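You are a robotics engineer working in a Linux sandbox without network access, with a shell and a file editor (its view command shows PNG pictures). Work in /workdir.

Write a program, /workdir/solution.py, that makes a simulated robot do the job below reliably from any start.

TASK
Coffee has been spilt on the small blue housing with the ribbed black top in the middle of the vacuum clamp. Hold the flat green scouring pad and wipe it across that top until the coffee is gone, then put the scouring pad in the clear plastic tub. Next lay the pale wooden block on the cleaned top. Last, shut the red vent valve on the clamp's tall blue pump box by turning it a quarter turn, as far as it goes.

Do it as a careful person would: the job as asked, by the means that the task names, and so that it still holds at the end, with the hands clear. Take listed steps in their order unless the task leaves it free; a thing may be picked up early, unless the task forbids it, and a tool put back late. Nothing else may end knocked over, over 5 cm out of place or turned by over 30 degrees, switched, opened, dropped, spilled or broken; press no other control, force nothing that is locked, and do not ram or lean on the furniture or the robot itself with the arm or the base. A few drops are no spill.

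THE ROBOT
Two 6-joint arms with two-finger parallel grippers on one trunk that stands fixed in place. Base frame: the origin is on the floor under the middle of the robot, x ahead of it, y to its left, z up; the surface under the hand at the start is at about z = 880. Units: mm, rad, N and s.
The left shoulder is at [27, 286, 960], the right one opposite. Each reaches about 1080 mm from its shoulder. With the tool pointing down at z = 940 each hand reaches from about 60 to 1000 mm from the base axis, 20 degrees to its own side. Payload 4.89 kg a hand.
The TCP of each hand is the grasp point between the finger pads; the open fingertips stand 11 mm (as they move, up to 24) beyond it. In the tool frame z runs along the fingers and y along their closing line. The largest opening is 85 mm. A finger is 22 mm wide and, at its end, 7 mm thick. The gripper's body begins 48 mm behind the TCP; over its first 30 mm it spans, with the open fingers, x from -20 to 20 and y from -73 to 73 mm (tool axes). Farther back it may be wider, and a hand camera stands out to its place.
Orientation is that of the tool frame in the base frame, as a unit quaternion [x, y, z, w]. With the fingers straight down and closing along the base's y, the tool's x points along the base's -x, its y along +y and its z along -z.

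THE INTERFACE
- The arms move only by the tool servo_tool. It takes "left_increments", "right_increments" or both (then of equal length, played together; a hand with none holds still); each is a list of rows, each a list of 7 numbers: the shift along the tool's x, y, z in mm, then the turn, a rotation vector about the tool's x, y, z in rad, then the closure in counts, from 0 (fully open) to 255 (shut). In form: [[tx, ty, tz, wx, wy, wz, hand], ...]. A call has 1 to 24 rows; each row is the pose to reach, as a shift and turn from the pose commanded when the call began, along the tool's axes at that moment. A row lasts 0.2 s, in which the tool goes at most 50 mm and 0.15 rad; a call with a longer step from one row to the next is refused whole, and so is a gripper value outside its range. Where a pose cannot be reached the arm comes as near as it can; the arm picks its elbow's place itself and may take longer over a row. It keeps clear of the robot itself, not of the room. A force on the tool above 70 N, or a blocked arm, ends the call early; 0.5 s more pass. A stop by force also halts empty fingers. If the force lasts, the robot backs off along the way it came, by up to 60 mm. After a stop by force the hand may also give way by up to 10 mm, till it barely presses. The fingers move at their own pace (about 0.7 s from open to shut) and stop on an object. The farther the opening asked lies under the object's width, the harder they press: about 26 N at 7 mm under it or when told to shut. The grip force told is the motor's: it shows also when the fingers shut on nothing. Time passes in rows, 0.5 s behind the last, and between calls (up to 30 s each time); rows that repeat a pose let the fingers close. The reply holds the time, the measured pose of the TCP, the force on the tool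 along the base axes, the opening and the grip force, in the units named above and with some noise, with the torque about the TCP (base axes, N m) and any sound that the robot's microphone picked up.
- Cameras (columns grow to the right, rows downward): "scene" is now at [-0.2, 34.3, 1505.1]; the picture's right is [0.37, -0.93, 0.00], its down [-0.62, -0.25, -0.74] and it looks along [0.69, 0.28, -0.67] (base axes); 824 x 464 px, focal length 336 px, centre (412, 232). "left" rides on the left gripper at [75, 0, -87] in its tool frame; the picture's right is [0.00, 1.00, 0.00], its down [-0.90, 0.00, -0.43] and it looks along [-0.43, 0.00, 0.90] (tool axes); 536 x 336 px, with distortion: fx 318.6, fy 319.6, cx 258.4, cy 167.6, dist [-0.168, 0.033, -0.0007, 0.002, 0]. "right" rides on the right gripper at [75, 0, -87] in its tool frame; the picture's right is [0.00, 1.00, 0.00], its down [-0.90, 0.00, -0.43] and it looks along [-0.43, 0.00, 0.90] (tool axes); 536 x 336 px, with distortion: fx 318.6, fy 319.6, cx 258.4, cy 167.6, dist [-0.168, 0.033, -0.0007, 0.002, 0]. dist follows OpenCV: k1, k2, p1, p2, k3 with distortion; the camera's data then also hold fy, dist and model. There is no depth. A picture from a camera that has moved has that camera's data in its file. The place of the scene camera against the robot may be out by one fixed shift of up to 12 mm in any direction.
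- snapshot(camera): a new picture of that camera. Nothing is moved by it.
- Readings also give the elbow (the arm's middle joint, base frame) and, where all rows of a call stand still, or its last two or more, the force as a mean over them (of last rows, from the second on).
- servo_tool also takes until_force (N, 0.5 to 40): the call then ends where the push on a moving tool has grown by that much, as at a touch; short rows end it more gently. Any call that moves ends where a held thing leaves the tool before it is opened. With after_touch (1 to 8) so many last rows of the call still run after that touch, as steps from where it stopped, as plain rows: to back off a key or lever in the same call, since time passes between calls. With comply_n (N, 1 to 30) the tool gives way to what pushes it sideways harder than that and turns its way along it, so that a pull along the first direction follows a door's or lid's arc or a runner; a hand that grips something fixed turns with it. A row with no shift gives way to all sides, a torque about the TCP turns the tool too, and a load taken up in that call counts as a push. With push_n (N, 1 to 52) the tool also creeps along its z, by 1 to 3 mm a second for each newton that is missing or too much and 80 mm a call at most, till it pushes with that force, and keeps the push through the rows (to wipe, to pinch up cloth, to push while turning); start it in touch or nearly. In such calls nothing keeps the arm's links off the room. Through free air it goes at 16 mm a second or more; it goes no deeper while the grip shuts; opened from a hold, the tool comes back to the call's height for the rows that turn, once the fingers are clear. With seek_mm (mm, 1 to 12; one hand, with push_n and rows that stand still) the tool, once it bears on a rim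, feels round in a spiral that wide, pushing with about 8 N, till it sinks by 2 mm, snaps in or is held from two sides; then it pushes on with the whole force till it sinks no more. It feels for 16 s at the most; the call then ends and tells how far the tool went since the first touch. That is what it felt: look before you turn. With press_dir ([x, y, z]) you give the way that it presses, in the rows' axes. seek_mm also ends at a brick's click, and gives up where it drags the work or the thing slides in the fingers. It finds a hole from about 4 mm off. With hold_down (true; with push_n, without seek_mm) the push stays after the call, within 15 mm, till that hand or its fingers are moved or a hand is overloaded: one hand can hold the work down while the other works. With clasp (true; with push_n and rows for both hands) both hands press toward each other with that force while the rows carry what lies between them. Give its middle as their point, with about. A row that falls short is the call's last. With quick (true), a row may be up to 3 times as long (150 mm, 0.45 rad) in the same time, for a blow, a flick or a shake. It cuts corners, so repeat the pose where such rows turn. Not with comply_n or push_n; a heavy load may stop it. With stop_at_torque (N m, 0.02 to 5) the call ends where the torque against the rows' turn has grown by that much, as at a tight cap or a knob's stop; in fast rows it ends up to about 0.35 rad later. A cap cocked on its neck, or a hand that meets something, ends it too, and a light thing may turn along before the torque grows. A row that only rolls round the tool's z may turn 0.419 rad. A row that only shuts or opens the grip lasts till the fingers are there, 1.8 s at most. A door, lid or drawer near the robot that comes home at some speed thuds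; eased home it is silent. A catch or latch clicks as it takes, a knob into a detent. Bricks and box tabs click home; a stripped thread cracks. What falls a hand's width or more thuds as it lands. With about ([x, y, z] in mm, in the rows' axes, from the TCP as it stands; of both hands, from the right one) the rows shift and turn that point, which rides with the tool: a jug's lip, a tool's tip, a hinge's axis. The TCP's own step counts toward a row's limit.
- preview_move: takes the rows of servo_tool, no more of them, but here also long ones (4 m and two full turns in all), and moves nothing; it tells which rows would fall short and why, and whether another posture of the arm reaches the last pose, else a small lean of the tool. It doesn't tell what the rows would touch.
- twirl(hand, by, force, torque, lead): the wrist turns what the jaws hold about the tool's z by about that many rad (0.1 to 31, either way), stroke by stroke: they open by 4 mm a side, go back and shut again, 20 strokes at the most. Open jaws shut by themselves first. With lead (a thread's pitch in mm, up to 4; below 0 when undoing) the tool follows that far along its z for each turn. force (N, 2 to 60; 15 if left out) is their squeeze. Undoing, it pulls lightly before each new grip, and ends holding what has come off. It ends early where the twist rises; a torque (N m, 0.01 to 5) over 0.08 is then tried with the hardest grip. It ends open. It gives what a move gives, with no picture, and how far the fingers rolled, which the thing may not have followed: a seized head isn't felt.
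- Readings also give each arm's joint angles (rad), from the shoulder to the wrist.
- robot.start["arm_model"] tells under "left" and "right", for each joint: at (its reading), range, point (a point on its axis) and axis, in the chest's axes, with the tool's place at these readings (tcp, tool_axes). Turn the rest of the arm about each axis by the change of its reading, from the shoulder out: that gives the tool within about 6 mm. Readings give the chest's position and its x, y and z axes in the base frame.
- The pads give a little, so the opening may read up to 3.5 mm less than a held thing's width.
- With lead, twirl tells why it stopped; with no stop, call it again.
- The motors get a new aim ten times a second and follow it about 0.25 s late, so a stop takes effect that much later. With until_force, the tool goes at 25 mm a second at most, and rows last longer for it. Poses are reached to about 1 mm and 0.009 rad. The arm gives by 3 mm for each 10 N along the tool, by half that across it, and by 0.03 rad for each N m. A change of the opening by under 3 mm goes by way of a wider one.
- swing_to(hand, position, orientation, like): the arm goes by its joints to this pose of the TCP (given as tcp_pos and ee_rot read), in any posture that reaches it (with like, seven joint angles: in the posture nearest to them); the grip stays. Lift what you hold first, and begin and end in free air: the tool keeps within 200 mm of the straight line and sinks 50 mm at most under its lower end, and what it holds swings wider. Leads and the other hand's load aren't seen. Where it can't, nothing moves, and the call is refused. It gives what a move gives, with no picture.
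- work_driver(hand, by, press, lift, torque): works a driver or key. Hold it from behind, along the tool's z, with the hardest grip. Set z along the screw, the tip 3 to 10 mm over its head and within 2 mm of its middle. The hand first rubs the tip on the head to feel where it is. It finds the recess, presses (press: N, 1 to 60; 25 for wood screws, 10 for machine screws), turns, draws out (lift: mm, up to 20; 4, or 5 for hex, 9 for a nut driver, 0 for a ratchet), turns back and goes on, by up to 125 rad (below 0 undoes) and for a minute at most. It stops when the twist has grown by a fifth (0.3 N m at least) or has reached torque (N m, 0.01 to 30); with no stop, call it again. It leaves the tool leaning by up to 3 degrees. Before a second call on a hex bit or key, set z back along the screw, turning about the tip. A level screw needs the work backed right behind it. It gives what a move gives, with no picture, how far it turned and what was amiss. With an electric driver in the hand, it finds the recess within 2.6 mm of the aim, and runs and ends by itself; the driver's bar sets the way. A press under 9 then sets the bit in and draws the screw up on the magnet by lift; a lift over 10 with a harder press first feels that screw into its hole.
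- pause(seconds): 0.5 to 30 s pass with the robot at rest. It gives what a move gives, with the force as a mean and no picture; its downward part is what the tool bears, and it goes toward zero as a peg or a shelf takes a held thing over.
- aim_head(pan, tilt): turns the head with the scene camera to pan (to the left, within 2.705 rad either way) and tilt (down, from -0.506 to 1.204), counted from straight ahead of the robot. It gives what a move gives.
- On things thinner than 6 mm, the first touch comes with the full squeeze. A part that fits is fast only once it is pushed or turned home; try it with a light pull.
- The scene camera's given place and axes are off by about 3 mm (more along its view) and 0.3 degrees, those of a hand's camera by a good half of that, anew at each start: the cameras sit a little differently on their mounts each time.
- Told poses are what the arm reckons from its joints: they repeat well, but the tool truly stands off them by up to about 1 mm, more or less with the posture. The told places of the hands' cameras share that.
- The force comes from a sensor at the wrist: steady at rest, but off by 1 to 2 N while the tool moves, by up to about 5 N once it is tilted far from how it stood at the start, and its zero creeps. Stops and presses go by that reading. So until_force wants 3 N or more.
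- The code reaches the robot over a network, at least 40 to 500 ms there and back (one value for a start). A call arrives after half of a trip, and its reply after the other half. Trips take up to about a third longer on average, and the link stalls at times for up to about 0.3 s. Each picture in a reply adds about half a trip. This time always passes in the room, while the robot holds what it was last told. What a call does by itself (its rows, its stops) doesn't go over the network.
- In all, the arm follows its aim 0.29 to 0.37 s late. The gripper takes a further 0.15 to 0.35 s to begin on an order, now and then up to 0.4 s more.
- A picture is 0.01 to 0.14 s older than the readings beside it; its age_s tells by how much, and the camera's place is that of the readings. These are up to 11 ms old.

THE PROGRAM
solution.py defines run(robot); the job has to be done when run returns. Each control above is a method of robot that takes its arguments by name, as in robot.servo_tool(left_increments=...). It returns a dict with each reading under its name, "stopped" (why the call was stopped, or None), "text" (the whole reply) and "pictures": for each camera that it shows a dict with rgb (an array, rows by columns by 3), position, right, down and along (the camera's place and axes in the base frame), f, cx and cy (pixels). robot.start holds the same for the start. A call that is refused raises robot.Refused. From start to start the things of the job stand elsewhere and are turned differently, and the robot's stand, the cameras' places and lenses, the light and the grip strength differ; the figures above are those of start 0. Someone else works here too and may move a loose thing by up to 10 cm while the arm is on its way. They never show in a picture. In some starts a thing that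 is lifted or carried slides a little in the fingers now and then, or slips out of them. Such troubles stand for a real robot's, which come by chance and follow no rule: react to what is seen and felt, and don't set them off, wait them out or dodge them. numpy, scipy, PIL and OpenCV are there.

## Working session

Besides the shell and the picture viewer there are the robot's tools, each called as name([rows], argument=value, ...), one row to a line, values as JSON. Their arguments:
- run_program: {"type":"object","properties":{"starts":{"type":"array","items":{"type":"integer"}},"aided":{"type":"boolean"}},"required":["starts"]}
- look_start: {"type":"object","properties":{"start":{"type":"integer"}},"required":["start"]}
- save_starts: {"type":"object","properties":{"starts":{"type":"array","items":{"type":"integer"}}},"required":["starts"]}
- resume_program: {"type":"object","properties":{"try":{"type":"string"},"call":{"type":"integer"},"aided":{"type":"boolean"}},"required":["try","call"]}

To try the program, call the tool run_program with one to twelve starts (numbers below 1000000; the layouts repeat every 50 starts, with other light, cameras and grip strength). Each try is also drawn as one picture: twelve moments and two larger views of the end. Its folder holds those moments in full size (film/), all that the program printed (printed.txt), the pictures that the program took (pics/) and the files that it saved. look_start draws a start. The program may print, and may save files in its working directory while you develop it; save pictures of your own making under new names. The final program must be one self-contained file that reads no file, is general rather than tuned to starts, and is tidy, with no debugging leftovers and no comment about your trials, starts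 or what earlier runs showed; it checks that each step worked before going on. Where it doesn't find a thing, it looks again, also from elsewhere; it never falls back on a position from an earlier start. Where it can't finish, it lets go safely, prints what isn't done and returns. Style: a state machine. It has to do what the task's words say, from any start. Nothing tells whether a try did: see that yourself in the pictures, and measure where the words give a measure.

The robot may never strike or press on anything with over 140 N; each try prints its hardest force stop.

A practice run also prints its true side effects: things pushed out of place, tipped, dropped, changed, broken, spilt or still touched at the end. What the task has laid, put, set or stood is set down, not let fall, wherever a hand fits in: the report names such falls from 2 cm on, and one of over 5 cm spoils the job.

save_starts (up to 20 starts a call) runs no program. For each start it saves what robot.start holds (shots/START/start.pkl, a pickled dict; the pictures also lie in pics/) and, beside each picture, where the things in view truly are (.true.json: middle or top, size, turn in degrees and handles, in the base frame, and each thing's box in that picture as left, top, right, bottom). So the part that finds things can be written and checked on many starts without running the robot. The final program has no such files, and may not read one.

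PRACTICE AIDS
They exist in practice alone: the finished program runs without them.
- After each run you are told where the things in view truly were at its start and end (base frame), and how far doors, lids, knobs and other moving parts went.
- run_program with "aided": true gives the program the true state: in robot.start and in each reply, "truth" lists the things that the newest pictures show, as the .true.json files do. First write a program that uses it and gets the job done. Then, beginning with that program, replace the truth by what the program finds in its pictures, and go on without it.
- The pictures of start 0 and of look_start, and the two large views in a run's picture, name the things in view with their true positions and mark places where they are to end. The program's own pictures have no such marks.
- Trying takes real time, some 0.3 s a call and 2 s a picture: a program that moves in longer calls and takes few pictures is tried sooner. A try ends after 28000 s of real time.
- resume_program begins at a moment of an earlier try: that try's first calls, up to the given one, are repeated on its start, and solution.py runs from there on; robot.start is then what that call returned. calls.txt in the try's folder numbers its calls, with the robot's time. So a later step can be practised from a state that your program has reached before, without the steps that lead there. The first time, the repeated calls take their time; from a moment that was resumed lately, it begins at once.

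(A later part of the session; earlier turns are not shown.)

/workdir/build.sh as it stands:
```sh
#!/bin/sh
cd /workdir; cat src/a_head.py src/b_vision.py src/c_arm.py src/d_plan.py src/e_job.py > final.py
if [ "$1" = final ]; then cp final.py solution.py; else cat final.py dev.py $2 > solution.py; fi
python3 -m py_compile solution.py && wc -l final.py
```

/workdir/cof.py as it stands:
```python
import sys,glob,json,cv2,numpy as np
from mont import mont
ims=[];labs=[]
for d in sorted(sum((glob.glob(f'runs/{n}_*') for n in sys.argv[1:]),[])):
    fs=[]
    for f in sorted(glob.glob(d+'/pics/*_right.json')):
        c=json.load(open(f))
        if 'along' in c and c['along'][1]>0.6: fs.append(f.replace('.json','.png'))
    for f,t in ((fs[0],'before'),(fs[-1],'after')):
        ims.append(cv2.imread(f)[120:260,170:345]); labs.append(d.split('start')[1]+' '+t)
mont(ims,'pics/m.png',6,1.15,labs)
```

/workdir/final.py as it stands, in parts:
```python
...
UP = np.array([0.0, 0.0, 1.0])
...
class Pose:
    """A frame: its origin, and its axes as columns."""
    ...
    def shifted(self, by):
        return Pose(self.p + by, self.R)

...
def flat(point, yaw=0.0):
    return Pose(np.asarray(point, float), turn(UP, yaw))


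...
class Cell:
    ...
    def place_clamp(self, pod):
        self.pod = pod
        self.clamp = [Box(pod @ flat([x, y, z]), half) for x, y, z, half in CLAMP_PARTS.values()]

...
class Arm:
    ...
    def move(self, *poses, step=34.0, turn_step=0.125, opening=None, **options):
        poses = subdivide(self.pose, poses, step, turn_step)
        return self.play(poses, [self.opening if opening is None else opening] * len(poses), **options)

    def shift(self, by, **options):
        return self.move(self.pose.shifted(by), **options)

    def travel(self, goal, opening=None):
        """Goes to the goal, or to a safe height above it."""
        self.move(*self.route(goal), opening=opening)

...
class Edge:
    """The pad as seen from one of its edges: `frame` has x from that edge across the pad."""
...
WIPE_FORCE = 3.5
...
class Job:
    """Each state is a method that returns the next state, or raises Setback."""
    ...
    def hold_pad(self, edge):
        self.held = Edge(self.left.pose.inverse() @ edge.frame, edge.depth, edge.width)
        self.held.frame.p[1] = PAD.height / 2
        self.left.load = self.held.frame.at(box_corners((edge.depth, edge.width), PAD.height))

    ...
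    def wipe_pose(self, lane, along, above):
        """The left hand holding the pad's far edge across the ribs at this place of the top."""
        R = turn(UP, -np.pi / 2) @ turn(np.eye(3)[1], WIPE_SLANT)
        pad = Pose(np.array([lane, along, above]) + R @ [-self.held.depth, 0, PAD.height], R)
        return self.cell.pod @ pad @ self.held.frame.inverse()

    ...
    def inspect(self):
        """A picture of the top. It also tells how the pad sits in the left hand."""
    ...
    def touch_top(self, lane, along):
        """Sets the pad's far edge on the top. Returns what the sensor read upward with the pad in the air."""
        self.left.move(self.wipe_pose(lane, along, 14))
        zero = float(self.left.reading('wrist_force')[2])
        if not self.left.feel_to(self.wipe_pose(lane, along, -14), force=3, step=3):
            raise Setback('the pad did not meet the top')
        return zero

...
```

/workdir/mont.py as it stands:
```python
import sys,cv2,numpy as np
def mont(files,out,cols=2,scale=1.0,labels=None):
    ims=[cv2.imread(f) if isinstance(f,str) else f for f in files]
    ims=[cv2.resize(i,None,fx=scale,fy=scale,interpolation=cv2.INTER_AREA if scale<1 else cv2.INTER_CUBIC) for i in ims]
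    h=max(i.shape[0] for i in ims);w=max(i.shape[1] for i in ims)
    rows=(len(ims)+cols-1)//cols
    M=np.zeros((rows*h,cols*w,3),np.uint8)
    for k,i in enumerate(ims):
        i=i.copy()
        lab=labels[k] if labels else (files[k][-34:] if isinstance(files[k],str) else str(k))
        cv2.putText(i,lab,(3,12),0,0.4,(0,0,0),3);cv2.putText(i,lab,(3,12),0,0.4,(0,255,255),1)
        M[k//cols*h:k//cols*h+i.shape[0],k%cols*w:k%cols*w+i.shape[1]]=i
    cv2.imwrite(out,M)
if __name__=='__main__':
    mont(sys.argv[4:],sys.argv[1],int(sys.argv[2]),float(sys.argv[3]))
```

View /workdir/pics/m.png

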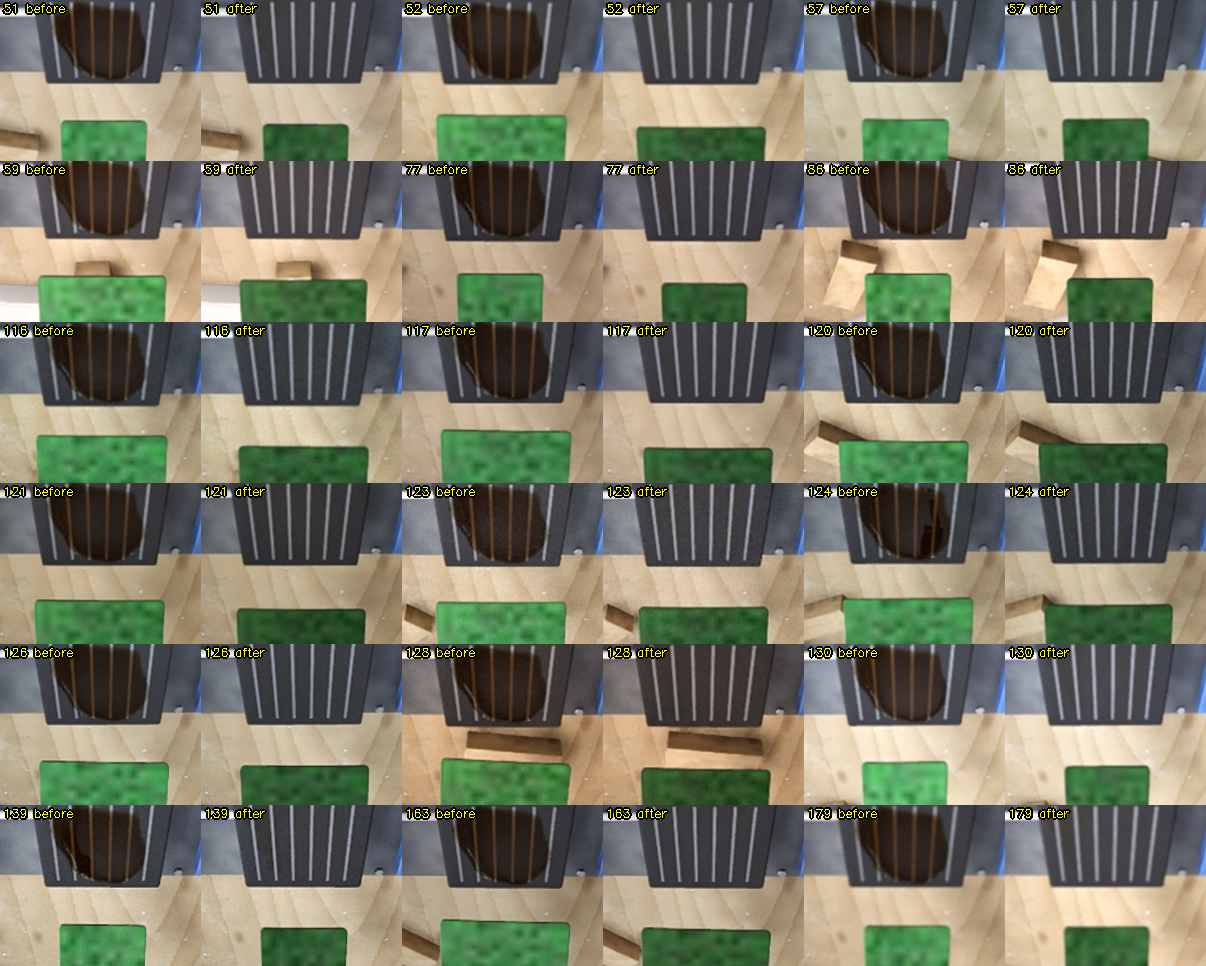

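run_program(starts=[40,41,42,43,44,45,46,47,48,49], aided=false)

```text
start 40: the program ran to its end; ended at 317 s after 129 calls; force stops 0; side effects: none; picture: runs/034_start40/film.png
truly, at the start (base frame, mm): scouring pad middle [333.0, 127.0, 885.0], turned 105.0 degrees; plastic drip tub middle [485.0, 327.0, 905.0], turned -142.0 degrees; pine offcut middle [765.0, 105.0, 898.0], turned 100.0 degrees; vacuum clamp pod top [458.0, -160.0, 965.0], turned -90.0 degrees; vacuum clamp vent valve middle [723.0, -210.0, 1061.0], turned to 90.0 degrees (shut 0.0, open 90.0); vacuum clamp switch middle [283.0, -80.0, 916.0], slid to 0.0 (shut 0.0, open 14.0)
truly, at the end (base frame, mm): scouring pad middle [491.0, 331.0, 912.0], turned -146.0 degrees; plastic drip tub middle [483.0, 329.0, 905.0], turned -143.0 degrees; pine offcut middle [459.0, -158.0, 983.0], turned 180.0 degrees; vacuum clamp pod top [458.0, -160.0, 965.0], turned -90.0 degrees; vacuum clamp vent valve middle [723.0, -210.0, 1061.0], turned to -0.0 degrees (shut 0.0, open 90.0); bare fibreboard door middle [458.0, -674.0, 925.0], turned -88.0 degrees; bare fibreboard door middle [458.0, -672.0, 907.0], turned -89.0 degrees; bare fibreboard door middle [458.0, -670.0, 889.0], turned -90.0 degrees; cabinet hinge arm middle [712.0, 349.0, 904.0], turned to -0.0 degrees (shut 0.0, open 100.0)
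truly, parts that move: vacuum clamp vent valve turns from 0 (shut) to 90 (open) degrees: 90 at the start, -0 to 90 on the way, -0 at the end; vacuum clamp switch slides from 0 (shut) to 14 (open) mm: 0 at the start, 0 to 0 on the way, 0 at the end; cabinet hinge arm turns from 0 (shut) to 100 (open) degrees: -0 at the start, -0 to -0 on the way, -0 at the end; cabinet hinge arm turns from 0 (shut) to 100 (open) degrees: -0 at the start, -0 to -0 on the way, -0 at the end; cabinet hinge arm turns from 0 (shut) to 100 (open) degrees: -0 at the start, -0 to -0 on the way, -0 at the end; cabinet hinge arm turns from 0 (shut) to 100 (open) degrees: -0 at the start, -0 to -0 on the way, -0 at the end; cabinet hinge arm turns from 0 (shut) to 100 (open) degrees: -0 at the start, -0 to -0 on the way, -0 at the end; cabinet hinge arm turns from 0 (shut) to 100 (open) degrees: -0 at the start, -0 to -0 on the way, -0 at the end
The job is done.

start 41: the program ran to its end; ended at 211 s after 108 calls; force stops 0; side effects: scouring pad was let fall 3 cm into its place; picture: runs/034_start41/film.png
truly, at the start (base frame, mm): scouring pad middle [318.0, 48.0, 885.0], turned 92.0 degrees; plastic drip tub middle [562.0, 395.0, 905.0], turned -50.0 degrees; pine offcut middle [472.0, 53.0, 898.0], turned 105.0 degrees; vacuum clamp pod top [508.0, -160.0, 965.0], turned -90.0 degrees; vacuum clamp vent valve middle [773.0, -210.0, 1061.0], turned to 90.0 degrees (shut 0.0, open 90.0); vacuum clamp switch middle [333.0, -80.0, 916.0], slid to 0.0 (shut 0.0, open 14.0)
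truly, at the end (base frame, mm): scouring pad middle [563.0, 398.0, 907.0], turned 134.0 degrees; plastic drip tub middle [565.0, 396.0, 905.0], turned -46.0 degrees; pine offcut middle [508.0, -160.0, 983.0], turned 180.0 degrees; vacuum clamp pod top [508.0, -160.0, 965.0], turned -90.0 degrees; vacuum clamp vent valve middle [773.0, -210.0, 1061.0], turned to 0.0 degrees (shut 0.0, open 90.0); bare fibreboard door middle [508.0, -674.0, 925.0], turned -88.0 degrees; bare fibreboard door middle [508.0, -672.0, 907.0], turned -89.0 degrees; bare fibreboard door middle [508.0, -670.0, 889.0], turned -90.0 degrees
truly, parts that move: vacuum clamp vent valve turns from 0 (shut) to 90 (open) degrees: 90 at the start, 0 to 90 on the way, 0 at the end; vacuum clamp switch slides from 0 (shut) to 14 (open) mm: 0 at the start, 0 to 0 on the way, 0 at the end; cabinet hinge arm turns from 0 (shut) to 100 (open) degrees: -0 at the start, -0 to -0 on the way, -0 at the end; cabinet hinge arm turns from 0 (shut) to 100 (open) degrees: -0 at the start, -0 to -0 on the way, -0 at the end; cabinet hinge arm turns from 0 (shut) to 100 (open) degrees: -0 at the start, -0 to -0 on the way, -0 at the end; cabinet hinge arm turns from 0 (shut) to 100 (open) degrees: -0 at the start, -0 to -0 on the way, -0 at the end; cabinet hinge arm turns from 0 (shut) to 100 (open) degrees: -0 at the start, -0 to -0 on the way, -0 at the end; cabinet hinge arm turns from 0 (shut) to 100 (open) degrees: -0 at the start, -0 to -0 on the way, -0 at the end
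The job is done.

start 42: the program ran to its end; ended at 261 s after 124 calls; force stops 0; side effects: none; picture: runs/034_start42/film.png
truly, at the start (base frame, mm): scouring pad middle [488.0, 176.0, 885.0], turned 104.0 degrees; plastic drip tub middle [516.0, 503.0, 905.0], turned 154.0 degrees; pine offcut middle [651.0, 75.0, 898.0], turned -34.0 degrees; vacuum clamp pod top [508.0, -210.0, 965.0], turned -90.0 degrees; vacuum clamp vent valve middle [773.0, -260.0, 1061.0], turned to 90.0 degrees (shut 0.0, open 90.0); vacuum clamp switch middle [333.0, -130.0, 916.0], slid to 0.0 (shut 0.0, open 14.0)
truly, at the end (base frame, mm): scouring pad middle [507.0, 507.0, 912.0], turned 158.0 degrees; plastic drip tub middle [518.0, 506.0, 905.0], turned 155.0 degrees; pine offcut middle [506.0, -210.0, 983.0], turned 0.0 degrees; vacuum clamp pod top [508.0, -210.0, 965.0], turned -90.0 degrees; vacuum clamp vent valve middle [773.0, -260.0, 1061.0], turned to -0.0 degrees (shut 0.0, open 90.0); bare fibreboard door middle [508.0, -724.0, 925.0], turned -88.0 degrees; bare fibreboard door middle [508.0, -722.0, 907.0], turned -89.0 degrees
truly, parts that move: vacuum clamp vent valve turns from 0 (shut) to 90 (open) degrees: 90 at the start, -0 to 90 on the way, -0 at the end; vacuum clamp switch slides from 0 (shut) to 14 (open) mm: 0 at the start, 0 to 0 on the way, 0 at the end; cabinet hinge arm turns from 0 (shut) to 100 (open) degrees: -0 at the start, -0 to -0 on the way, -0 at the end; cabinet hinge arm turns from 0 (shut) to 100 (open) degrees: -0 at the start, -0 to -0 on the way, -0 at the end; cabinet hinge arm turns from 0 (shut) to 100 (open) degrees: -0 at the start, -0 to -0 on the way, -0 at the end; cabinet hinge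 arm turns from 0 (shut) to 100 (open) degrees: -0 at the start, -0 to -0 on the way, -0 at the end; cabinet hinge arm turns from 0 (shut) to 100 (open) degrees: -0 at the start, -0 to -0 on the way, -0 at the end; cabinet hinge arm turns from 0 (shut) to 100 (open) degrees: -0 at the start, -0 to -0 on the way, -0 at the end
The job is done.

start 43: the program ran to its end; ended at 288 s after 123 calls; force stops 0; side effects: none; picture: runs/034_start43/film.png
truly, at the start (base frame, mm): scouring pad middle [294.0, -23.0, 885.0], turned 180.0 degrees; plastic drip tub middle [396.0, 392.0, 905.0], turned 123.0 degrees; pine offcut middle [588.0, 10.0, 898.0], turned -20.0 degrees; vacuum clamp pod top [458.0, -260.0, 965.0], turned -90.0 degrees; vacuum clamp vent valve middle [723.0, -310.0, 1061.0], turned to 90.0 degrees (shut 0.0, open 90.0); vacuum clamp switch middle [283.0, -180.0, 916.0], slid to 0.0 (shut 0.0, open 14.0)
truly, at the end (base frame, mm): scouring pad middle [405.0, 380.0, 913.0], turned -57.0 degrees; plastic drip tub middle [396.0, 394.0, 905.0], turned 123.0 degrees; pine offcut middle [458.0, -259.0, 983.0], turned 0.0 degrees; vacuum clamp pod top [458.0, -260.0, 965.0], turned -90.0 degrees; vacuum clamp vent valve middle [723.0, -310.0, 1061.0], turned to -0.0 degrees (shut 0.0, open 90.0); cabinet hinge arm middle [712.0, 350.0, 904.0], turned to -0.0 degrees (shut 0.0, open 100.0); bare fibreboard door middle [458.0, -774.0, 925.0], turned -88.0 degrees; cabinet hinge arm middle [712.0, 249.0, 904.0], turned to -0.0 degrees (shut 0.0, open 100.0)
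truly, parts that move: vacuum clamp vent valve turns from 0 (shut) to 90 (open) degrees: 90 at the start, -0 to 90 on the way, -0 at the end; vacuum clamp switch slides from 0 (shut) to 14 (open) mm: 0 at the start, 0 to 0 on the way, 0 at the end; cabinet hinge arm turns from 0 (shut) to 100 (open) degrees: -0 at the start, -0 to -0 on the way, -0 at the end; cabinet hinge arm turns from 0 (shut) to 100 (open) degrees: -0 at the start, -0 to -0 on the way, -0 at the end; cabinet hinge arm turns from 0 (shut) to 100 (open) degrees: -0 at the start, -0 to -0 on the way, -0 at the end; cabinet hinge arm turns from 0 (shut) to 100 (open) degrees: -0 at the start, -0 to -0 on the way, -0 at the end; cabinet hinge arm turns from 0 (shut) to 100 (open) degrees: -0 at the start, -0 to -0 on the way, -0 at the end; cabinet hinge arm turns from 0 (shut) to 100 (open) degrees: -0 at the start, -0 to -0 on the way, -0 at the end
The job is done.

start 44: the program ran to its end; ended at 231 s after 120 calls; force stops 0; side effects: none; picture: runs/034_start44/film.png
truly, at the start (base frame, mm): scouring pad middle [399.0, 188.0, 885.0], turned 9.0 degrees; plastic drip tub middle [476.0, 591.0, 905.0], turned 27.0 degrees; pine offcut middle [537.0, 15.0, 898.0], turned -35.0 degrees; vacuum clamp pod top [508.0, -210.0, 965.0], turned -90.0 degrees; vacuum clamp vent valve middle [773.0, -260.0, 1061.0], turned to 90.0 degrees (shut 0.0, open 90.0); vacuum clamp switch middle [333.0, -130.0, 916.0], slid to 0.0 (shut 0.0, open 14.0)
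truly, at the end (base frame, mm): scouring pad middle [460.0, 583.0, 914.0], turned 27.0 degrees; plastic drip tub middle [477.0, 592.0, 905.0], turned 27.0 degrees; pine offcut middle [507.0, -210.0, 983.0], turned 1.0 degrees; vacuum clamp pod top [508.0, -210.0, 965.0], turned -90.0 degrees; vacuum clamp vent valve middle [773.0, -260.0, 1061.0], turned to -0.0 degrees (shut 0.0, open 90.0); bare fibreboard door middle [508.0, -724.0, 925.0], turned -88.0 degrees; bare fibreboard door middle [508.0, -722.0, 907.0], turned -89.0 degrees
truly, parts that move: vacuum clamp vent valve turns from 0 (shut) to 90 (open) degrees: 90 at the start, -0 to 90 on the way, -0 at the end; vacuum clamp switch slides from 0 (shut) to 14 (open) mm: 0 at the start, 0 to 0 on the way, 0 at the end; cabinet hinge arm turns from 0 (shut) to 100 (open) degrees: -0 at the start, -0 to -0 on the way, -0 at the end; cabinet hinge arm turns from 0 (shut) to 100 (open) degrees: -0 at the start, -0 to -0 on the way, -0 at the end; cabinet hinge arm turns from 0 (shut) to 100 (open) degrees: -0 at the start, -0 to -0 on the way, -0 at the end; cabinet hinge arm turns from 0 (shut) to 100 (open) degrees: -0 at the start, -0 to -0 on the way, -0 at the end; cabinet hinge arm turns from 0 (shut) to 100 (open) degrees: -0 at the start, -0 to -0 on the way, -0 at the end; cabinet hinge arm turns from 0 (shut) to 100 (open) degrees: -0 at the start, -0 to -0 on the way, -0 at the end
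The job is done.

start 45: the program ran to its end; ended at 250 s after 119 calls; force stops 0; side effects: none; picture: runs/034_start45/film.png
truly, at the start (base frame, mm): scouring pad middle [352.0, 177.0, 885.0], turned 97.0 degrees; plastic drip tub middle [552.0, 416.0, 905.0], turned -147.0 degrees; pine offcut middle [595.0, 90.0, 898.0], turned 84.0 degrees; vacuum clamp pod top [508.0, -210.0, 965.0], turned -90.0 degrees; vacuum clamp vent valve middle [773.0, -260.0, 1061.0], turned to 90.0 degrees (shut 0.0, open 90.0); vacuum clamp switch middle [333.0, -130.0, 916.0], slid to 0.0 (shut 0.0, open 14.0)
truly, at the end (base frame, mm): scouring pad middle [552.0, 419.0, 907.0], turned -148.0 degrees; plastic drip tub middle [550.0, 418.0, 905.0], turned -148.0 degrees; pine offcut middle [508.0, -210.0, 983.0], turned 0.0 degrees; vacuum clamp pod top [508.0, -210.0, 965.0], turned -90.0 degrees; vacuum clamp vent valve middle [773.0, -260.0, 1061.0], turned to -0.0 degrees (shut 0.0, open 90.0); bare fibreboard door middle [508.0, -724.0, 925.0], turned -88.0 degrees; bare fibreboard door middle [508.0, -722.0, 907.0], turned -89.0 degrees
truly, parts that move: vacuum clamp vent valve turns from 0 (shut) to 90 (open) degrees: 90 at the start, -0 to 90 on the way, -0 at the end; vacuum clamp switch slides from 0 (shut) to 14 (open) mm: 0 at the start, 0 to 0 on the way, 0 at the end; cabinet hinge arm turns from 0 (shut) to 100 (open) degrees: -0 at the start, -0 to -0 on the way, -0 at the end; cabinet hinge arm turns from 0 (shut) to 100 (open) degrees: -0 at the start, -0 to -0 on the way, -0 at the end; cabinet hinge arm turns from 0 (shut) to 100 (open) degrees: -0 at the start, -0 to -0 on the way, -0 at the end; cabinet hinge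 arm turns from 0 (shut) to 100 (open) degrees: -0 at the start, -0 to -0 on the way, -0 at the end; cabinet hinge arm turns from 0 (shut) to 100 (open) degrees: -0 at the start, -0 to -0 on the way, -0 at the end; cabinet hinge arm turns from 0 (shut) to 100 (open) degrees: -0 at the start, -0 to -0 on the way, -0 at the end
The job is done.

start 46: the program ran to its end; ended at 248 s after 110 calls; force stops 0; side effects: none; picture: runs/034_start46/film.png
truly, at the start (base frame, mm): scouring pad middle [346.0, 146.0, 885.0], turned 69.0 degrees; plastic drip tub middle [537.0, 404.0, 905.0], turned -68.0 degrees; pine offcut middle [547.0, 27.0, 898.0], turned -38.0 degrees; vacuum clamp pod top [508.0, -210.0, 965.0], turned -90.0 degrees; vacuum clamp vent valve middle [773.0, -260.0, 1061.0], turned to 90.0 degrees (shut 0.0, open 90.0); vacuum clamp switch middle [333.0, -130.0, 916.0], slid to 0.0 (shut 0.0, open 14.0)
truly, at the end (base frame, mm): scouring pad middle [536.0, 411.0, 912.0], turned 115.0 degrees; plastic drip tub middle [541.0, 406.0, 905.0], turned -67.0 degrees; pine offcut middle [509.0, -211.0, 983.0], turned 0.0 degrees; vacuum clamp pod top [508.0, -210.0, 965.0], turned -90.0 degrees; vacuum clamp vent valve middle [773.0, -260.0, 1061.0], turned to -0.0 degrees (shut 0.0, open 90.0); bare fibreboard door middle [508.0, -724.0, 925.0], turned -88.0 degrees; bare fibreboard door middle [508.0, -722.0, 907.0], turned -89.0 degrees
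truly, parts that move: vacuum clamp vent valve turns from 0 (shut) to 90 (open) degrees: 90 at the start, -0 to 90 on the way, -0 at the end; vacuum clamp switch slides from 0 (shut) to 14 (open) mm: 0 at the start, 0 to 0 on the way, 0 at the end; cabinet hinge arm turns from 0 (shut) to 100 (open) degrees: -0 at the start, -0 to -0 on the way, -0 at the end; cabinet hinge arm turns from 0 (shut) to 100 (open) degrees: -0 at the start, -0 to -0 on the way, -0 at the end; cabinet hinge arm turns from 0 (shut) to 100 (open) degrees: -0 at the start, -0 to -0 on the way, -0 at the end; cabinet hinge arm turns from 0 (shut) to 100 (open) degrees: -0 at the start, -0 to -0 on the way, -0 at the end; cabinet hinge arm turns from 0 (shut) to 100 (open) degrees: -0 at the start, -0 to -0 on the way, -0 at the end; cabinet hinge arm turns from 0 (shut) to 100 (open) degrees: -0 at the start, -0 to -0 on the way, -0 at the end
The job is done.

start 47: the program ran to its end; ended at 260 s after 113 calls; force stops 0; side effects: none; picture: runs/034_start47/film.png
truly, at the start (base frame, mm): scouring pad middle [410.0, 31.0, 885.0], turned 11.0 degrees; plastic drip tub middle [470.0, 477.0, 905.0], turned 143.0 degrees; pine offcut middle [922.0, 95.0, 898.0], turned 43.0 degrees; vacuum clamp pod top [558.0, -210.0, 965.0], turned -90.0 degrees; vacuum clamp vent valve middle [823.0, -260.0, 1061.0], turned to 90.0 degrees (shut 0.0, open 90.0); vacuum clamp switch middle [383.0, -130.0, 916.0], slid to 0.0 (shut 0.0, open 14.0)
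truly, at the end (base frame, mm): scouring pad middle [486.0, 465.0, 914.0], turned 143.0 degrees; plastic drip tub middle [468.0, 478.0, 905.0], turned 144.0 degrees; pine offcut middle [558.0, -209.0, 983.0], turned 30.0 degrees; vacuum clamp pod top [558.0, -210.0, 965.0], turned -90.0 degrees; vacuum clamp vent valve middle [823.0, -260.0, 1061.0], turned to -0.0 degrees (shut 0.0, open 90.0); bare fibreboard door middle [558.0, -724.0, 925.0], turned -88.0 degrees
truly, parts that move: vacuum clamp vent valve turns from 0 (shut) to 90 (open) degrees: 90 at the start, -0 to 90 on the way, -0 at the end; vacuum clamp switch slides from 0 (shut) to 14 (open) mm: 0 at the start, 0 to 0 on the way, 0 at the end; cabinet hinge arm turns from 0 (shut) to 100 (open) degrees: -0 at the start, -0 to -0 on the way, -0 at the end; cabinet hinge arm turns from 0 (shut) to 100 (open) degrees: -0 at the start, -0 to -0 on the way, -0 at the end; cabinet hinge arm turns from 0 (shut) to 100 (open) degrees: -0 at the start, -0 to -0 on the way, -0 at the end; cabinet hinge arm turns from 0 (shut) to 100 (open) degrees: -0 at the start, -0 to -0 on the way, -0 at the end; cabinet hinge arm turns from 0 (shut) to 100 (open) degrees: -0 at the start, -0 to -0 on the way, -0 at the end; cabinet hinge arm turns from 0 (shut) to 100 (open) degrees: -0 at the start, -0 to -0 on the way, -0 at the end
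The job is done.

start 48: the program ran to its end; ended at 258 s after 124 calls; force stops 0; side effects: none; picture: runs/034_start48/film.png
truly, at the start (base frame, mm): scouring pad middle [481.0, 79.0, 885.0], turned 32.0 degrees; plastic drip tub middle [429.0, 348.0, 905.0], turned -70.0 degrees; pine offcut middle [700.0, 108.0, 898.0], turned -113.0 degrees; vacuum clamp pod top [558.0, -160.0, 965.0], turned -90.0 degrees; vacuum clamp vent valve middle [823.0, -210.0, 1061.0], turned to 90.0 degrees (shut 0.0, open 90.0); vacuum clamp switch middle [383.0, -80.0, 916.0], slid to 0.0 (shut 0.0, open 14.0)
truly, at the end (base frame, mm): scouring pad middle [436.0, 334.0, 913.0], turned 110.0 degrees; plastic drip tub middle [430.0, 350.0, 905.0], turned -71.0 degrees; pine offcut middle [559.0, -159.0, 983.0], turned 180.0 degrees; vacuum clamp pod top [558.0, -160.0, 965.0], turned -90.0 degrees; vacuum clamp vent valve middle [823.0, -210.0, 1061.0], turned to -0.0 degrees (shut 0.0, open 90.0); bare fibreboard door middle [558.0, -674.0, 925.0], turned -88.0 degrees; bare fibreboard door middle [558.0, -672.0, 907.0], turned -89.0 degrees
truly, parts that move: vacuum clamp vent valve turns from 0 (shut) to 90 (open) degrees: 90 at the start, -0 to 90 on the way, -0 at the end; vacuum clamp switch slides from 0 (shut) to 14 (open) mm: 0 at the start, 0 to 0 on the way, 0 at the end; cabinet hinge arm turns from 0 (shut) to 100 (open) degrees: -0 at the start, -0 to -0 on the way, -0 at the end; cabinet hinge arm turns from 0 (shut) to 100 (open) degrees: -0 at the start, -0 to -0 on the way, -0 at the end; cabinet hinge arm turns from 0 (shut) to 100 (open) degrees: -0 at the start, -0 to -0 on the way, -0 at the end; cabinet hinge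 arm turns from 0 (shut) to 100 (open) degrees: -0 at the start, -0 to -0 on the way, -0 at the end; cabinet hinge arm turns from 0 (shut) to 100 (open) degrees: -0 at the start, -0 to -0 on the way, -0 at the end; cabinet hinge arm turns from 0 (shut) to 100 (open) degrees: -0 at the start, -0 to -0 on the way, -0 at the end
The job is done.

start 49: the program ran to its end; ended at 265 s after 116 calls; force stops 0; side effects: none; picture: runs/034_start49/film.png
truly, at the start (base frame, mm): scouring pad middle [302.0, 277.0, 885.0], turned -104.0 degrees; plastic drip tub middle [354.0, 516.0, 905.0], turned 37.0 degrees; pine offcut middle [475.0, 29.0, 898.0], turned -45.0 degrees; vacuum clamp pod top [458.0, -210.0, 965.0], turned -90.0 degrees; vacuum clamp vent valve middle [723.0, -260.0, 1061.0], turned to 90.0 degrees (shut 0.0, open 90.0); vacuum clamp switch middle [283.0, -130.0, 916.0], slid to 0.0 (shut 0.0, open 14.0); cabinet hinge arm middle [712.0, 299.0, 904.0], turned to -0.0 degrees (shut 0.0, open 100.0)
truly, at the end (base frame, mm): scouring pad middle [349.0, 514.0, 912.0], turned 41.0 degrees; plastic drip tub middle [352.0, 520.0, 905.0], turned 38.0 degrees; pine offcut middle [458.0, -209.0, 983.0], turned 0.0 degrees; vacuum clamp pod top [458.0, -210.0, 965.0], turned -90.0 degrees; vacuum clamp vent valve middle [723.0, -260.0, 1061.0], turned to -0.0 degrees (shut 0.0, open 90.0); bare fibreboard door middle [458.0, -724.0, 925.0], turned -88.0 degrees; bare fibreboard door middle [458.0, -722.0, 907.0], turned -89.0 degrees; cabinet hinge arm middle [712.0, 299.0, 904.0], turned to -0.0 degrees (shut 0.0, open 100.0); bare fibreboard door middle [458.0, -720.0, 889.0], turned -90.0 degrees; cabinet hinge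 arm middle [712.0, 400.0, 904.0], turned to -0.0 degrees (shut 0.0, open 100.0)
truly, parts that move: vacuum clamp vent valve turns from 0 (shut) to 90 (open) degrees: 90 at the start, -0 to 90 on the way, -0 at the end; vacuum clamp switch slides from 0 (shut) to 14 (open) mm: 0 at the start, 0 to 0 on the way, 0 at the end; cabinet hinge arm turns from 0 (shut) to 100 (open) degrees: -0 at the start, -0 to -0 on the way, -0 at the end; cabinet hinge arm turns from 0 (shut) to 100 (open) degrees: -0 at the start, -0 to -0 on the way, -0 at the end; cabinet hinge arm turns from 0 (shut) to 100 (open) degrees: -0 at the start, -0 to -0 on the way, -0 at the end; cabinet hinge arm turns from 0 (shut) to 100 (open) degrees: -0 at the start, -0 to -0 on the way, -0 at the end; cabinet hinge arm turns from 0 (shut) to 100 (open) degrees: -0 at the start, -0 to -0 on the way, -0 at the end; cabinet hinge arm turns from 0 (shut) to 100 (open) degrees: -0 at the start, -0 to -0 on the way, -0 at the end
The job is done.
```

```bash
cd /workdir && sed -i 's/\[120:260,170:345\]/[62:202,170:345]/' cof.py && python3 cof.py 034
```

```text
(no output)
```

View /workdir/pics/m.png

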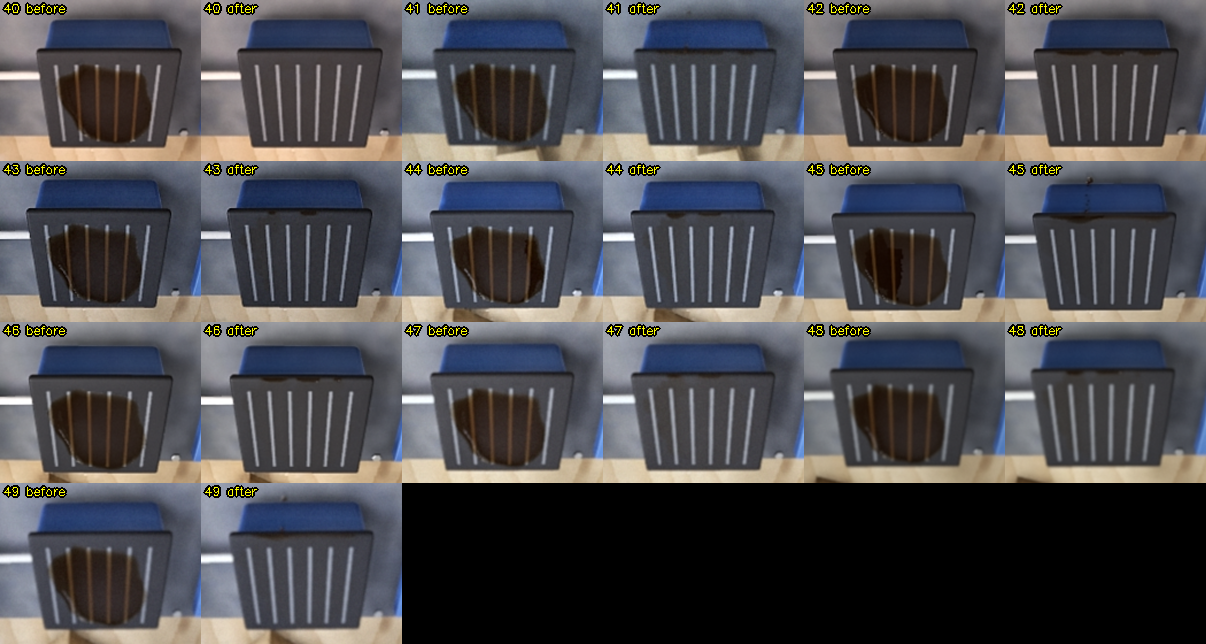

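```bash
cd /workdir && cat > cof.py <<'EOF'
import sys,glob,json,cv2,numpy as np
from mont import mont
def station_pics(d):
    fs=[]
    for f in sorted(glob.glob(d+'/pics/*_right.json')):
        c=json.load(open(f))
        if 'along' in c and c['along'][1]>0.6: fs.append(f.replace('.json','.png'))
    return fs
if __name__=='__main__':
    ims=[];labs=[]
    for d in sorted(sum((glob.glob(f'runs/{n}*') for n in sys.argv[3:]),[])):
        fs=station_pics(d)
        ims.append(np.clip(cv2.imread(fs[-1])[72:198,190:332]*1.6,0,255).astype(np.uint8)); labs.append(d.split('start')[1]+f' n{len(fs)}')
    mont(ims,'pics/m.png',int(sys.argv[1]),float(sys.argv[2]),labs)
EOF
python3 cof.py 3 2.6 034_start40 034_start42 034_start45 034_start46 034_start47 034_start44; grep -h "push_n" runs/033_start116/log.txt runs/033_start130/log.txt | cut -c1-140
```

```text
   #52 t101.3 l n22 {'push_n': 6.2} [552.8, -75.8, 1017.3] F [1.4, -6.6, 7.5] w 4.3  
   #56 t111.2 l n22 {'push_n': 5.5} [564.9, -76.0, 1017.5] F [2.1, -5.1, 5.4] w 4.3  
   #70 t135.5 l n22 {'push_n': 3.3} [432.7, -37.1, 1040.5] F [0.5, -3.8, 3.0] w 4.5  
   #74 t145.3 l n22 {'push_n': 3.7} [480.4, -37.4, 1040.9] F [0.5, -3.5, 2.6] w 4.5  
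```

View /workdir/pics/m.png

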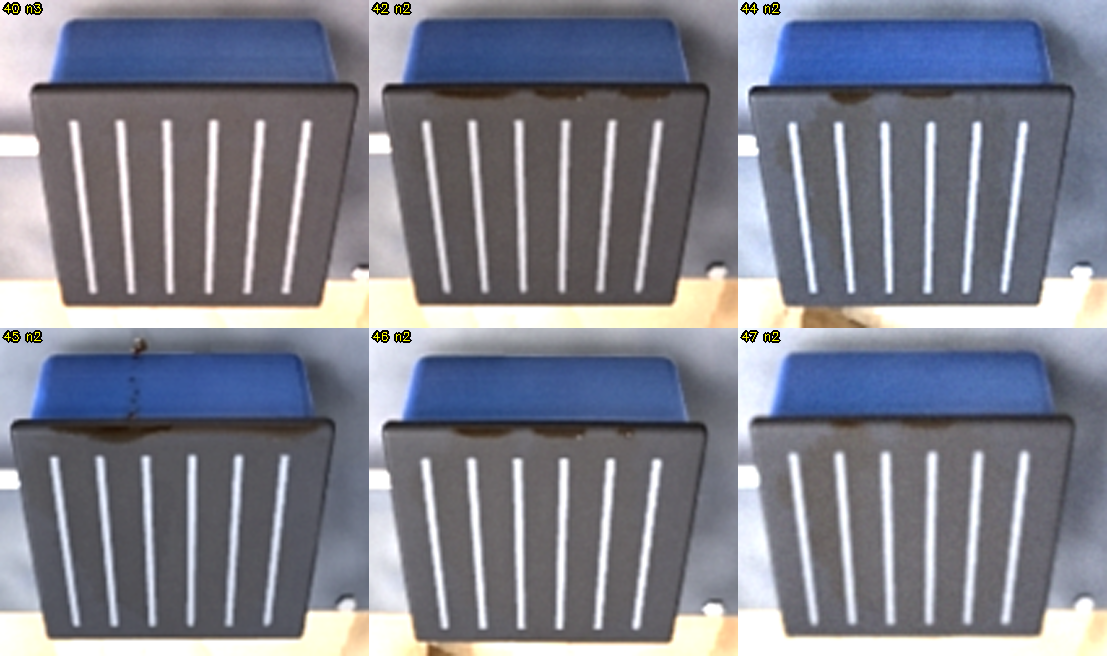

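```bash
cd /workdir && grep -A6 "STATE wipe" runs/033_start116/log.txt runs/033_start130/log.txt | grep -E "STATE|HELD" | cut -c1-160; cat > e24.py <<'EOF'

def _setup(robot):
    job = Job(robot)
    d75 = robot.start['t'] > 100
    job.cell.place_clamp(flat([458, -210, 965] if d75 else [558, -210, 965]))
    d, w = (75, 50) if d75 else (50, 75)
    job.left.opening = 0.0
    job.hold_pad(Edge(job.left.pose @ Pose(np.array([0, 4.5, d - 22.]), np.array([[0, 1, 0], [0, 0, 1], [1, 0, 0.]])), d, w))
    job.left.travel(job.wipe_pose(0, 85, 45)); job.inspect()
    return job
def _stroke(job, lane, stops, step):
    arm = job.left
    zero = job.touch_top(lane, stops[0]); start = arm.pose
    arm.move(*[start.shifted((s - stops[0]) * job.cell.pod.R[:, 1]) for s in stops[1:]], step=step,
             push_n=max(WIPE_FORCE + zero, 1.0), press_dir=(-UP @ start.R).tolist())
    arm.shift(18 * UP); arm.move(job.wipe_pose(0, 85, 45)); job.inspect()
EOF
cat e24.py > e25.py; cat >> e25.py <<'EOF'
def run(robot):
    job = _setup(robot); s = max(74 - job.held.width, 6)
    _stroke(job, 0, (62, 0), 3)
    _stroke(job, 0, (-62, 0), 3)
    _stroke(job, -s, (62, -30, 30), 5)
    _stroke(job, s, (-62, 30, -30), 5)
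    _stroke(job, -s, (64, -66, 64), 8)
    _stroke(job, s, (64, -66, 64), 8)
    _stroke(job, 0, (64, -66, 64), 8)
EOF
./build.sh dev e25.py
cat > cof2.py <<'EOF'
from cof import *
ims=[];labs=[]
for d in sorted(sum((glob.glob(f'runs/{n}*') for n in sys.argv[3:]),[])):
    for k,f in enumerate(station_pics(d)):
        ims.append(np.clip(cv2.imread(f)[72:198,190:332]*1.6,0,255).astype(np.uint8)); labs.append(d.split('start')[1]+f' {k}')
mont(ims,'pics/m.png',int(sys.argv[1]),float(sys.argv[2]),labs)
EOF
```

```text
runs/033_start116/log.txt:STATE wipe #47 t87.3
runs/033_start116/log.txt-  HELD d50 [-0.9  4.5 41.9] turn -0.5 cam [-1.1 -2.2  3.6] [ 1.5 -0.6 -3. ]
runs/033_start130/log.txt:STATE wipe #65 t121.5
runs/033_start130/log.txt-  HELD d75 [ 0.5  4.5 61.9] turn -0.1 cam [0.7 0.  2.6] [-2.4 -1.4  3.9]
1506 final.py
```

```bash
cd /workdir && sed -i 's/^    job.left.opening = 0.0/    job.left.opening = 0.0; job.right.camera_error = np.array([-2.4, -1.4, 3.9] if d75 else [1.5, -0.6, -3.])/' e24.py e25.py && ./build.sh dev e25.py
```

```text
1506 final.py
```

resume_program(try="033_start116", call=47, aided=true)

```text
start 116: the program ran to its end; ended at 192 s after 49 calls; force stops 0; side effects: scourer is still touched; picture: runs/035_start116/film.png
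truly, at the start (base frame, mm): scouring pad middle [396.0, 33.0, 885.0], turned -87.0 degrees; plastic drip tub middle [408.0, 398.0, 905.0], turned 68.0 degrees; pine offcut middle [615.0, 144.0, 898.0], turned -151.0 degrees; vacuum clamp pod top [558.0, -210.0, 965.0], turned -90.0 degrees; vacuum clamp vent valve middle [823.0, -260.0, 1061.0], turned to 90.0 degrees (shut 0.0, open 90.0); vacuum clamp switch middle [383.0, -130.0, 916.0], slid to 0.0 (shut 0.0, open 14.0)
truly, at the end (base frame, mm): scouring pad middle [558.0, -87.0, 1042.0], turned 180.0 degrees; plastic drip tub middle [408.0, 398.0, 905.0], turned 68.0 degrees; pine offcut middle [615.0, 144.0, 898.0], turned -151.0 degrees; vacuum clamp pod top [558.0, -210.0, 965.0], turned -90.0 degrees; vacuum clamp vent valve middle [823.0, -260.0, 1061.0], turned to 90.0 degrees (shut 0.0, open 90.0); vacuum clamp switch middle [383.0, -130.0, 916.0], slid to 0.0 (shut 0.0, open 14.0); bare fibreboard door middle [558.0, -724.0, 925.0], turned -88.0 degrees; bare fibreboard door middle [558.0, -722.0, 907.0], turned -89.0 degrees
truly, parts that move: vacuum clamp vent valve turns from 0 (shut) to 90 (open) degrees: 90 at the start, 90 to 90 on the way, 90 at the end; vacuum clamp switch slides from 0 (shut) to 14 (open) mm: 0 at the start, 0 to 0 on the way, 0 at the end; cabinet hinge arm turns from 0 (shut) to 100 (open) degrees: -0 at the start, -0 to -0 on the way, -0 at the end; cabinet hinge arm turns from 0 (shut) to 100 (open) degrees: -0 at the start, -0 to -0 on the way, -0 at the end; cabinet hinge arm turns from 0 (shut) to 100 (open) degrees: -0 at the start, -0 to -0 on the way, -0 at the end; cabinet hinge arm turns from 0 (shut) to 100 (open) degrees: -0 at the start, -0 to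 -0 on the way, -0 at the end; cabinet hinge arm turns from 0 (shut) to 100 (open) degrees: -0 at the start, -0 to -0 on the way, -0 at the end; cabinet hinge arm turns from 0 (shut) to 100 (open) degrees: -0 at the start, -0 to -0 on the way, -0 at the end
```

resume_program(try="033_start130", call=65, aided=true)

```text
start 130: the program ran to its end; ended at 223 s after 49 calls; force stops 0; side effects: scourer is still touched; picture: runs/036_start130/film.png
truly, at the start (base frame, mm): scouring pad middle [402.0, 273.0, 885.0], turned -4.0 degrees; plastic drip tub middle [539.0, 550.0, 905.0], turned -28.0 degrees; pine offcut middle [589.0, 271.0, 898.0], turned -72.0 degrees; vacuum clamp pod top [458.0, -210.0, 965.0], turned -90.0 degrees; vacuum clamp vent valve middle [723.0, -260.0, 1061.0], turned to 90.0 degrees (shut 0.0, open 90.0); vacuum clamp switch middle [283.0, -130.0, 916.0], slid to 0.0 (shut 0.0, open 14.0)
truly, at the end (base frame, mm): scouring pad middle [459.0, -67.0, 1056.0], turned -90.0 degrees; plastic drip tub middle [539.0, 550.0, 905.0], turned -28.0 degrees; pine offcut middle [589.0, 271.0, 898.0], turned -72.0 degrees; vacuum clamp pod top [458.0, -210.0, 965.0], turned -90.0 degrees; vacuum clamp vent valve middle [723.0, -260.0, 1061.0], turned to 90.0 degrees (shut 0.0, open 90.0); vacuum clamp switch middle [283.0, -130.0, 916.0], slid to 0.0 (shut 0.0, open 14.0); bare fibreboard door middle [458.0, -724.0, 925.0], turned -88.0 degrees; cabinet hinge arm middle [712.0, 299.0, 904.0], turned to -0.0 degrees (shut 0.0, open 100.0); bare fibreboard door middle [458.0, -722.0, 907.0], turned -89.0 degrees
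truly, parts that move: vacuum clamp vent valve turns from 0 (shut) to 90 (open) degrees: 90 at the start, 90 to 90 on the way, 90 at the end; vacuum clamp switch slides from 0 (shut) to 14 (open) mm: 0 at the start, 0 to 0 on the way, 0 at the end; cabinet hinge arm turns from 0 (shut) to 100 (open) degrees: -0 at the start, -0 to -0 on the way, -0 at the end; cabinet hinge arm turns from 0 (shut) to 100 (open) degrees: -0 at the start, -0 to -0 on the way, -0 at the end; cabinet hinge arm turns from 0 (shut) to 100 (open) degrees: -0 at the start, -0 to -0 on the way, -0 at the end; cabinet hinge arm turns from 0 (shut) to 100 (open) degrees: -0 at the start, -0 to -0 on the way, -0 at the end; cabinet hinge arm turns from 0 (shut) to 100 (open) degrees: -0 at the start, -0 to -0 on the way, -0 at the end; cabinet hinge arm turns from 0 (shut) to 100 (open) degrees: -0 at the start, -0 to -0 on the way, -0 at the end
```

```bash
cd /workdir && python3 cof2.py 4 1.9 035 036; ./build.sh final
```

```text
1506 final.py
```

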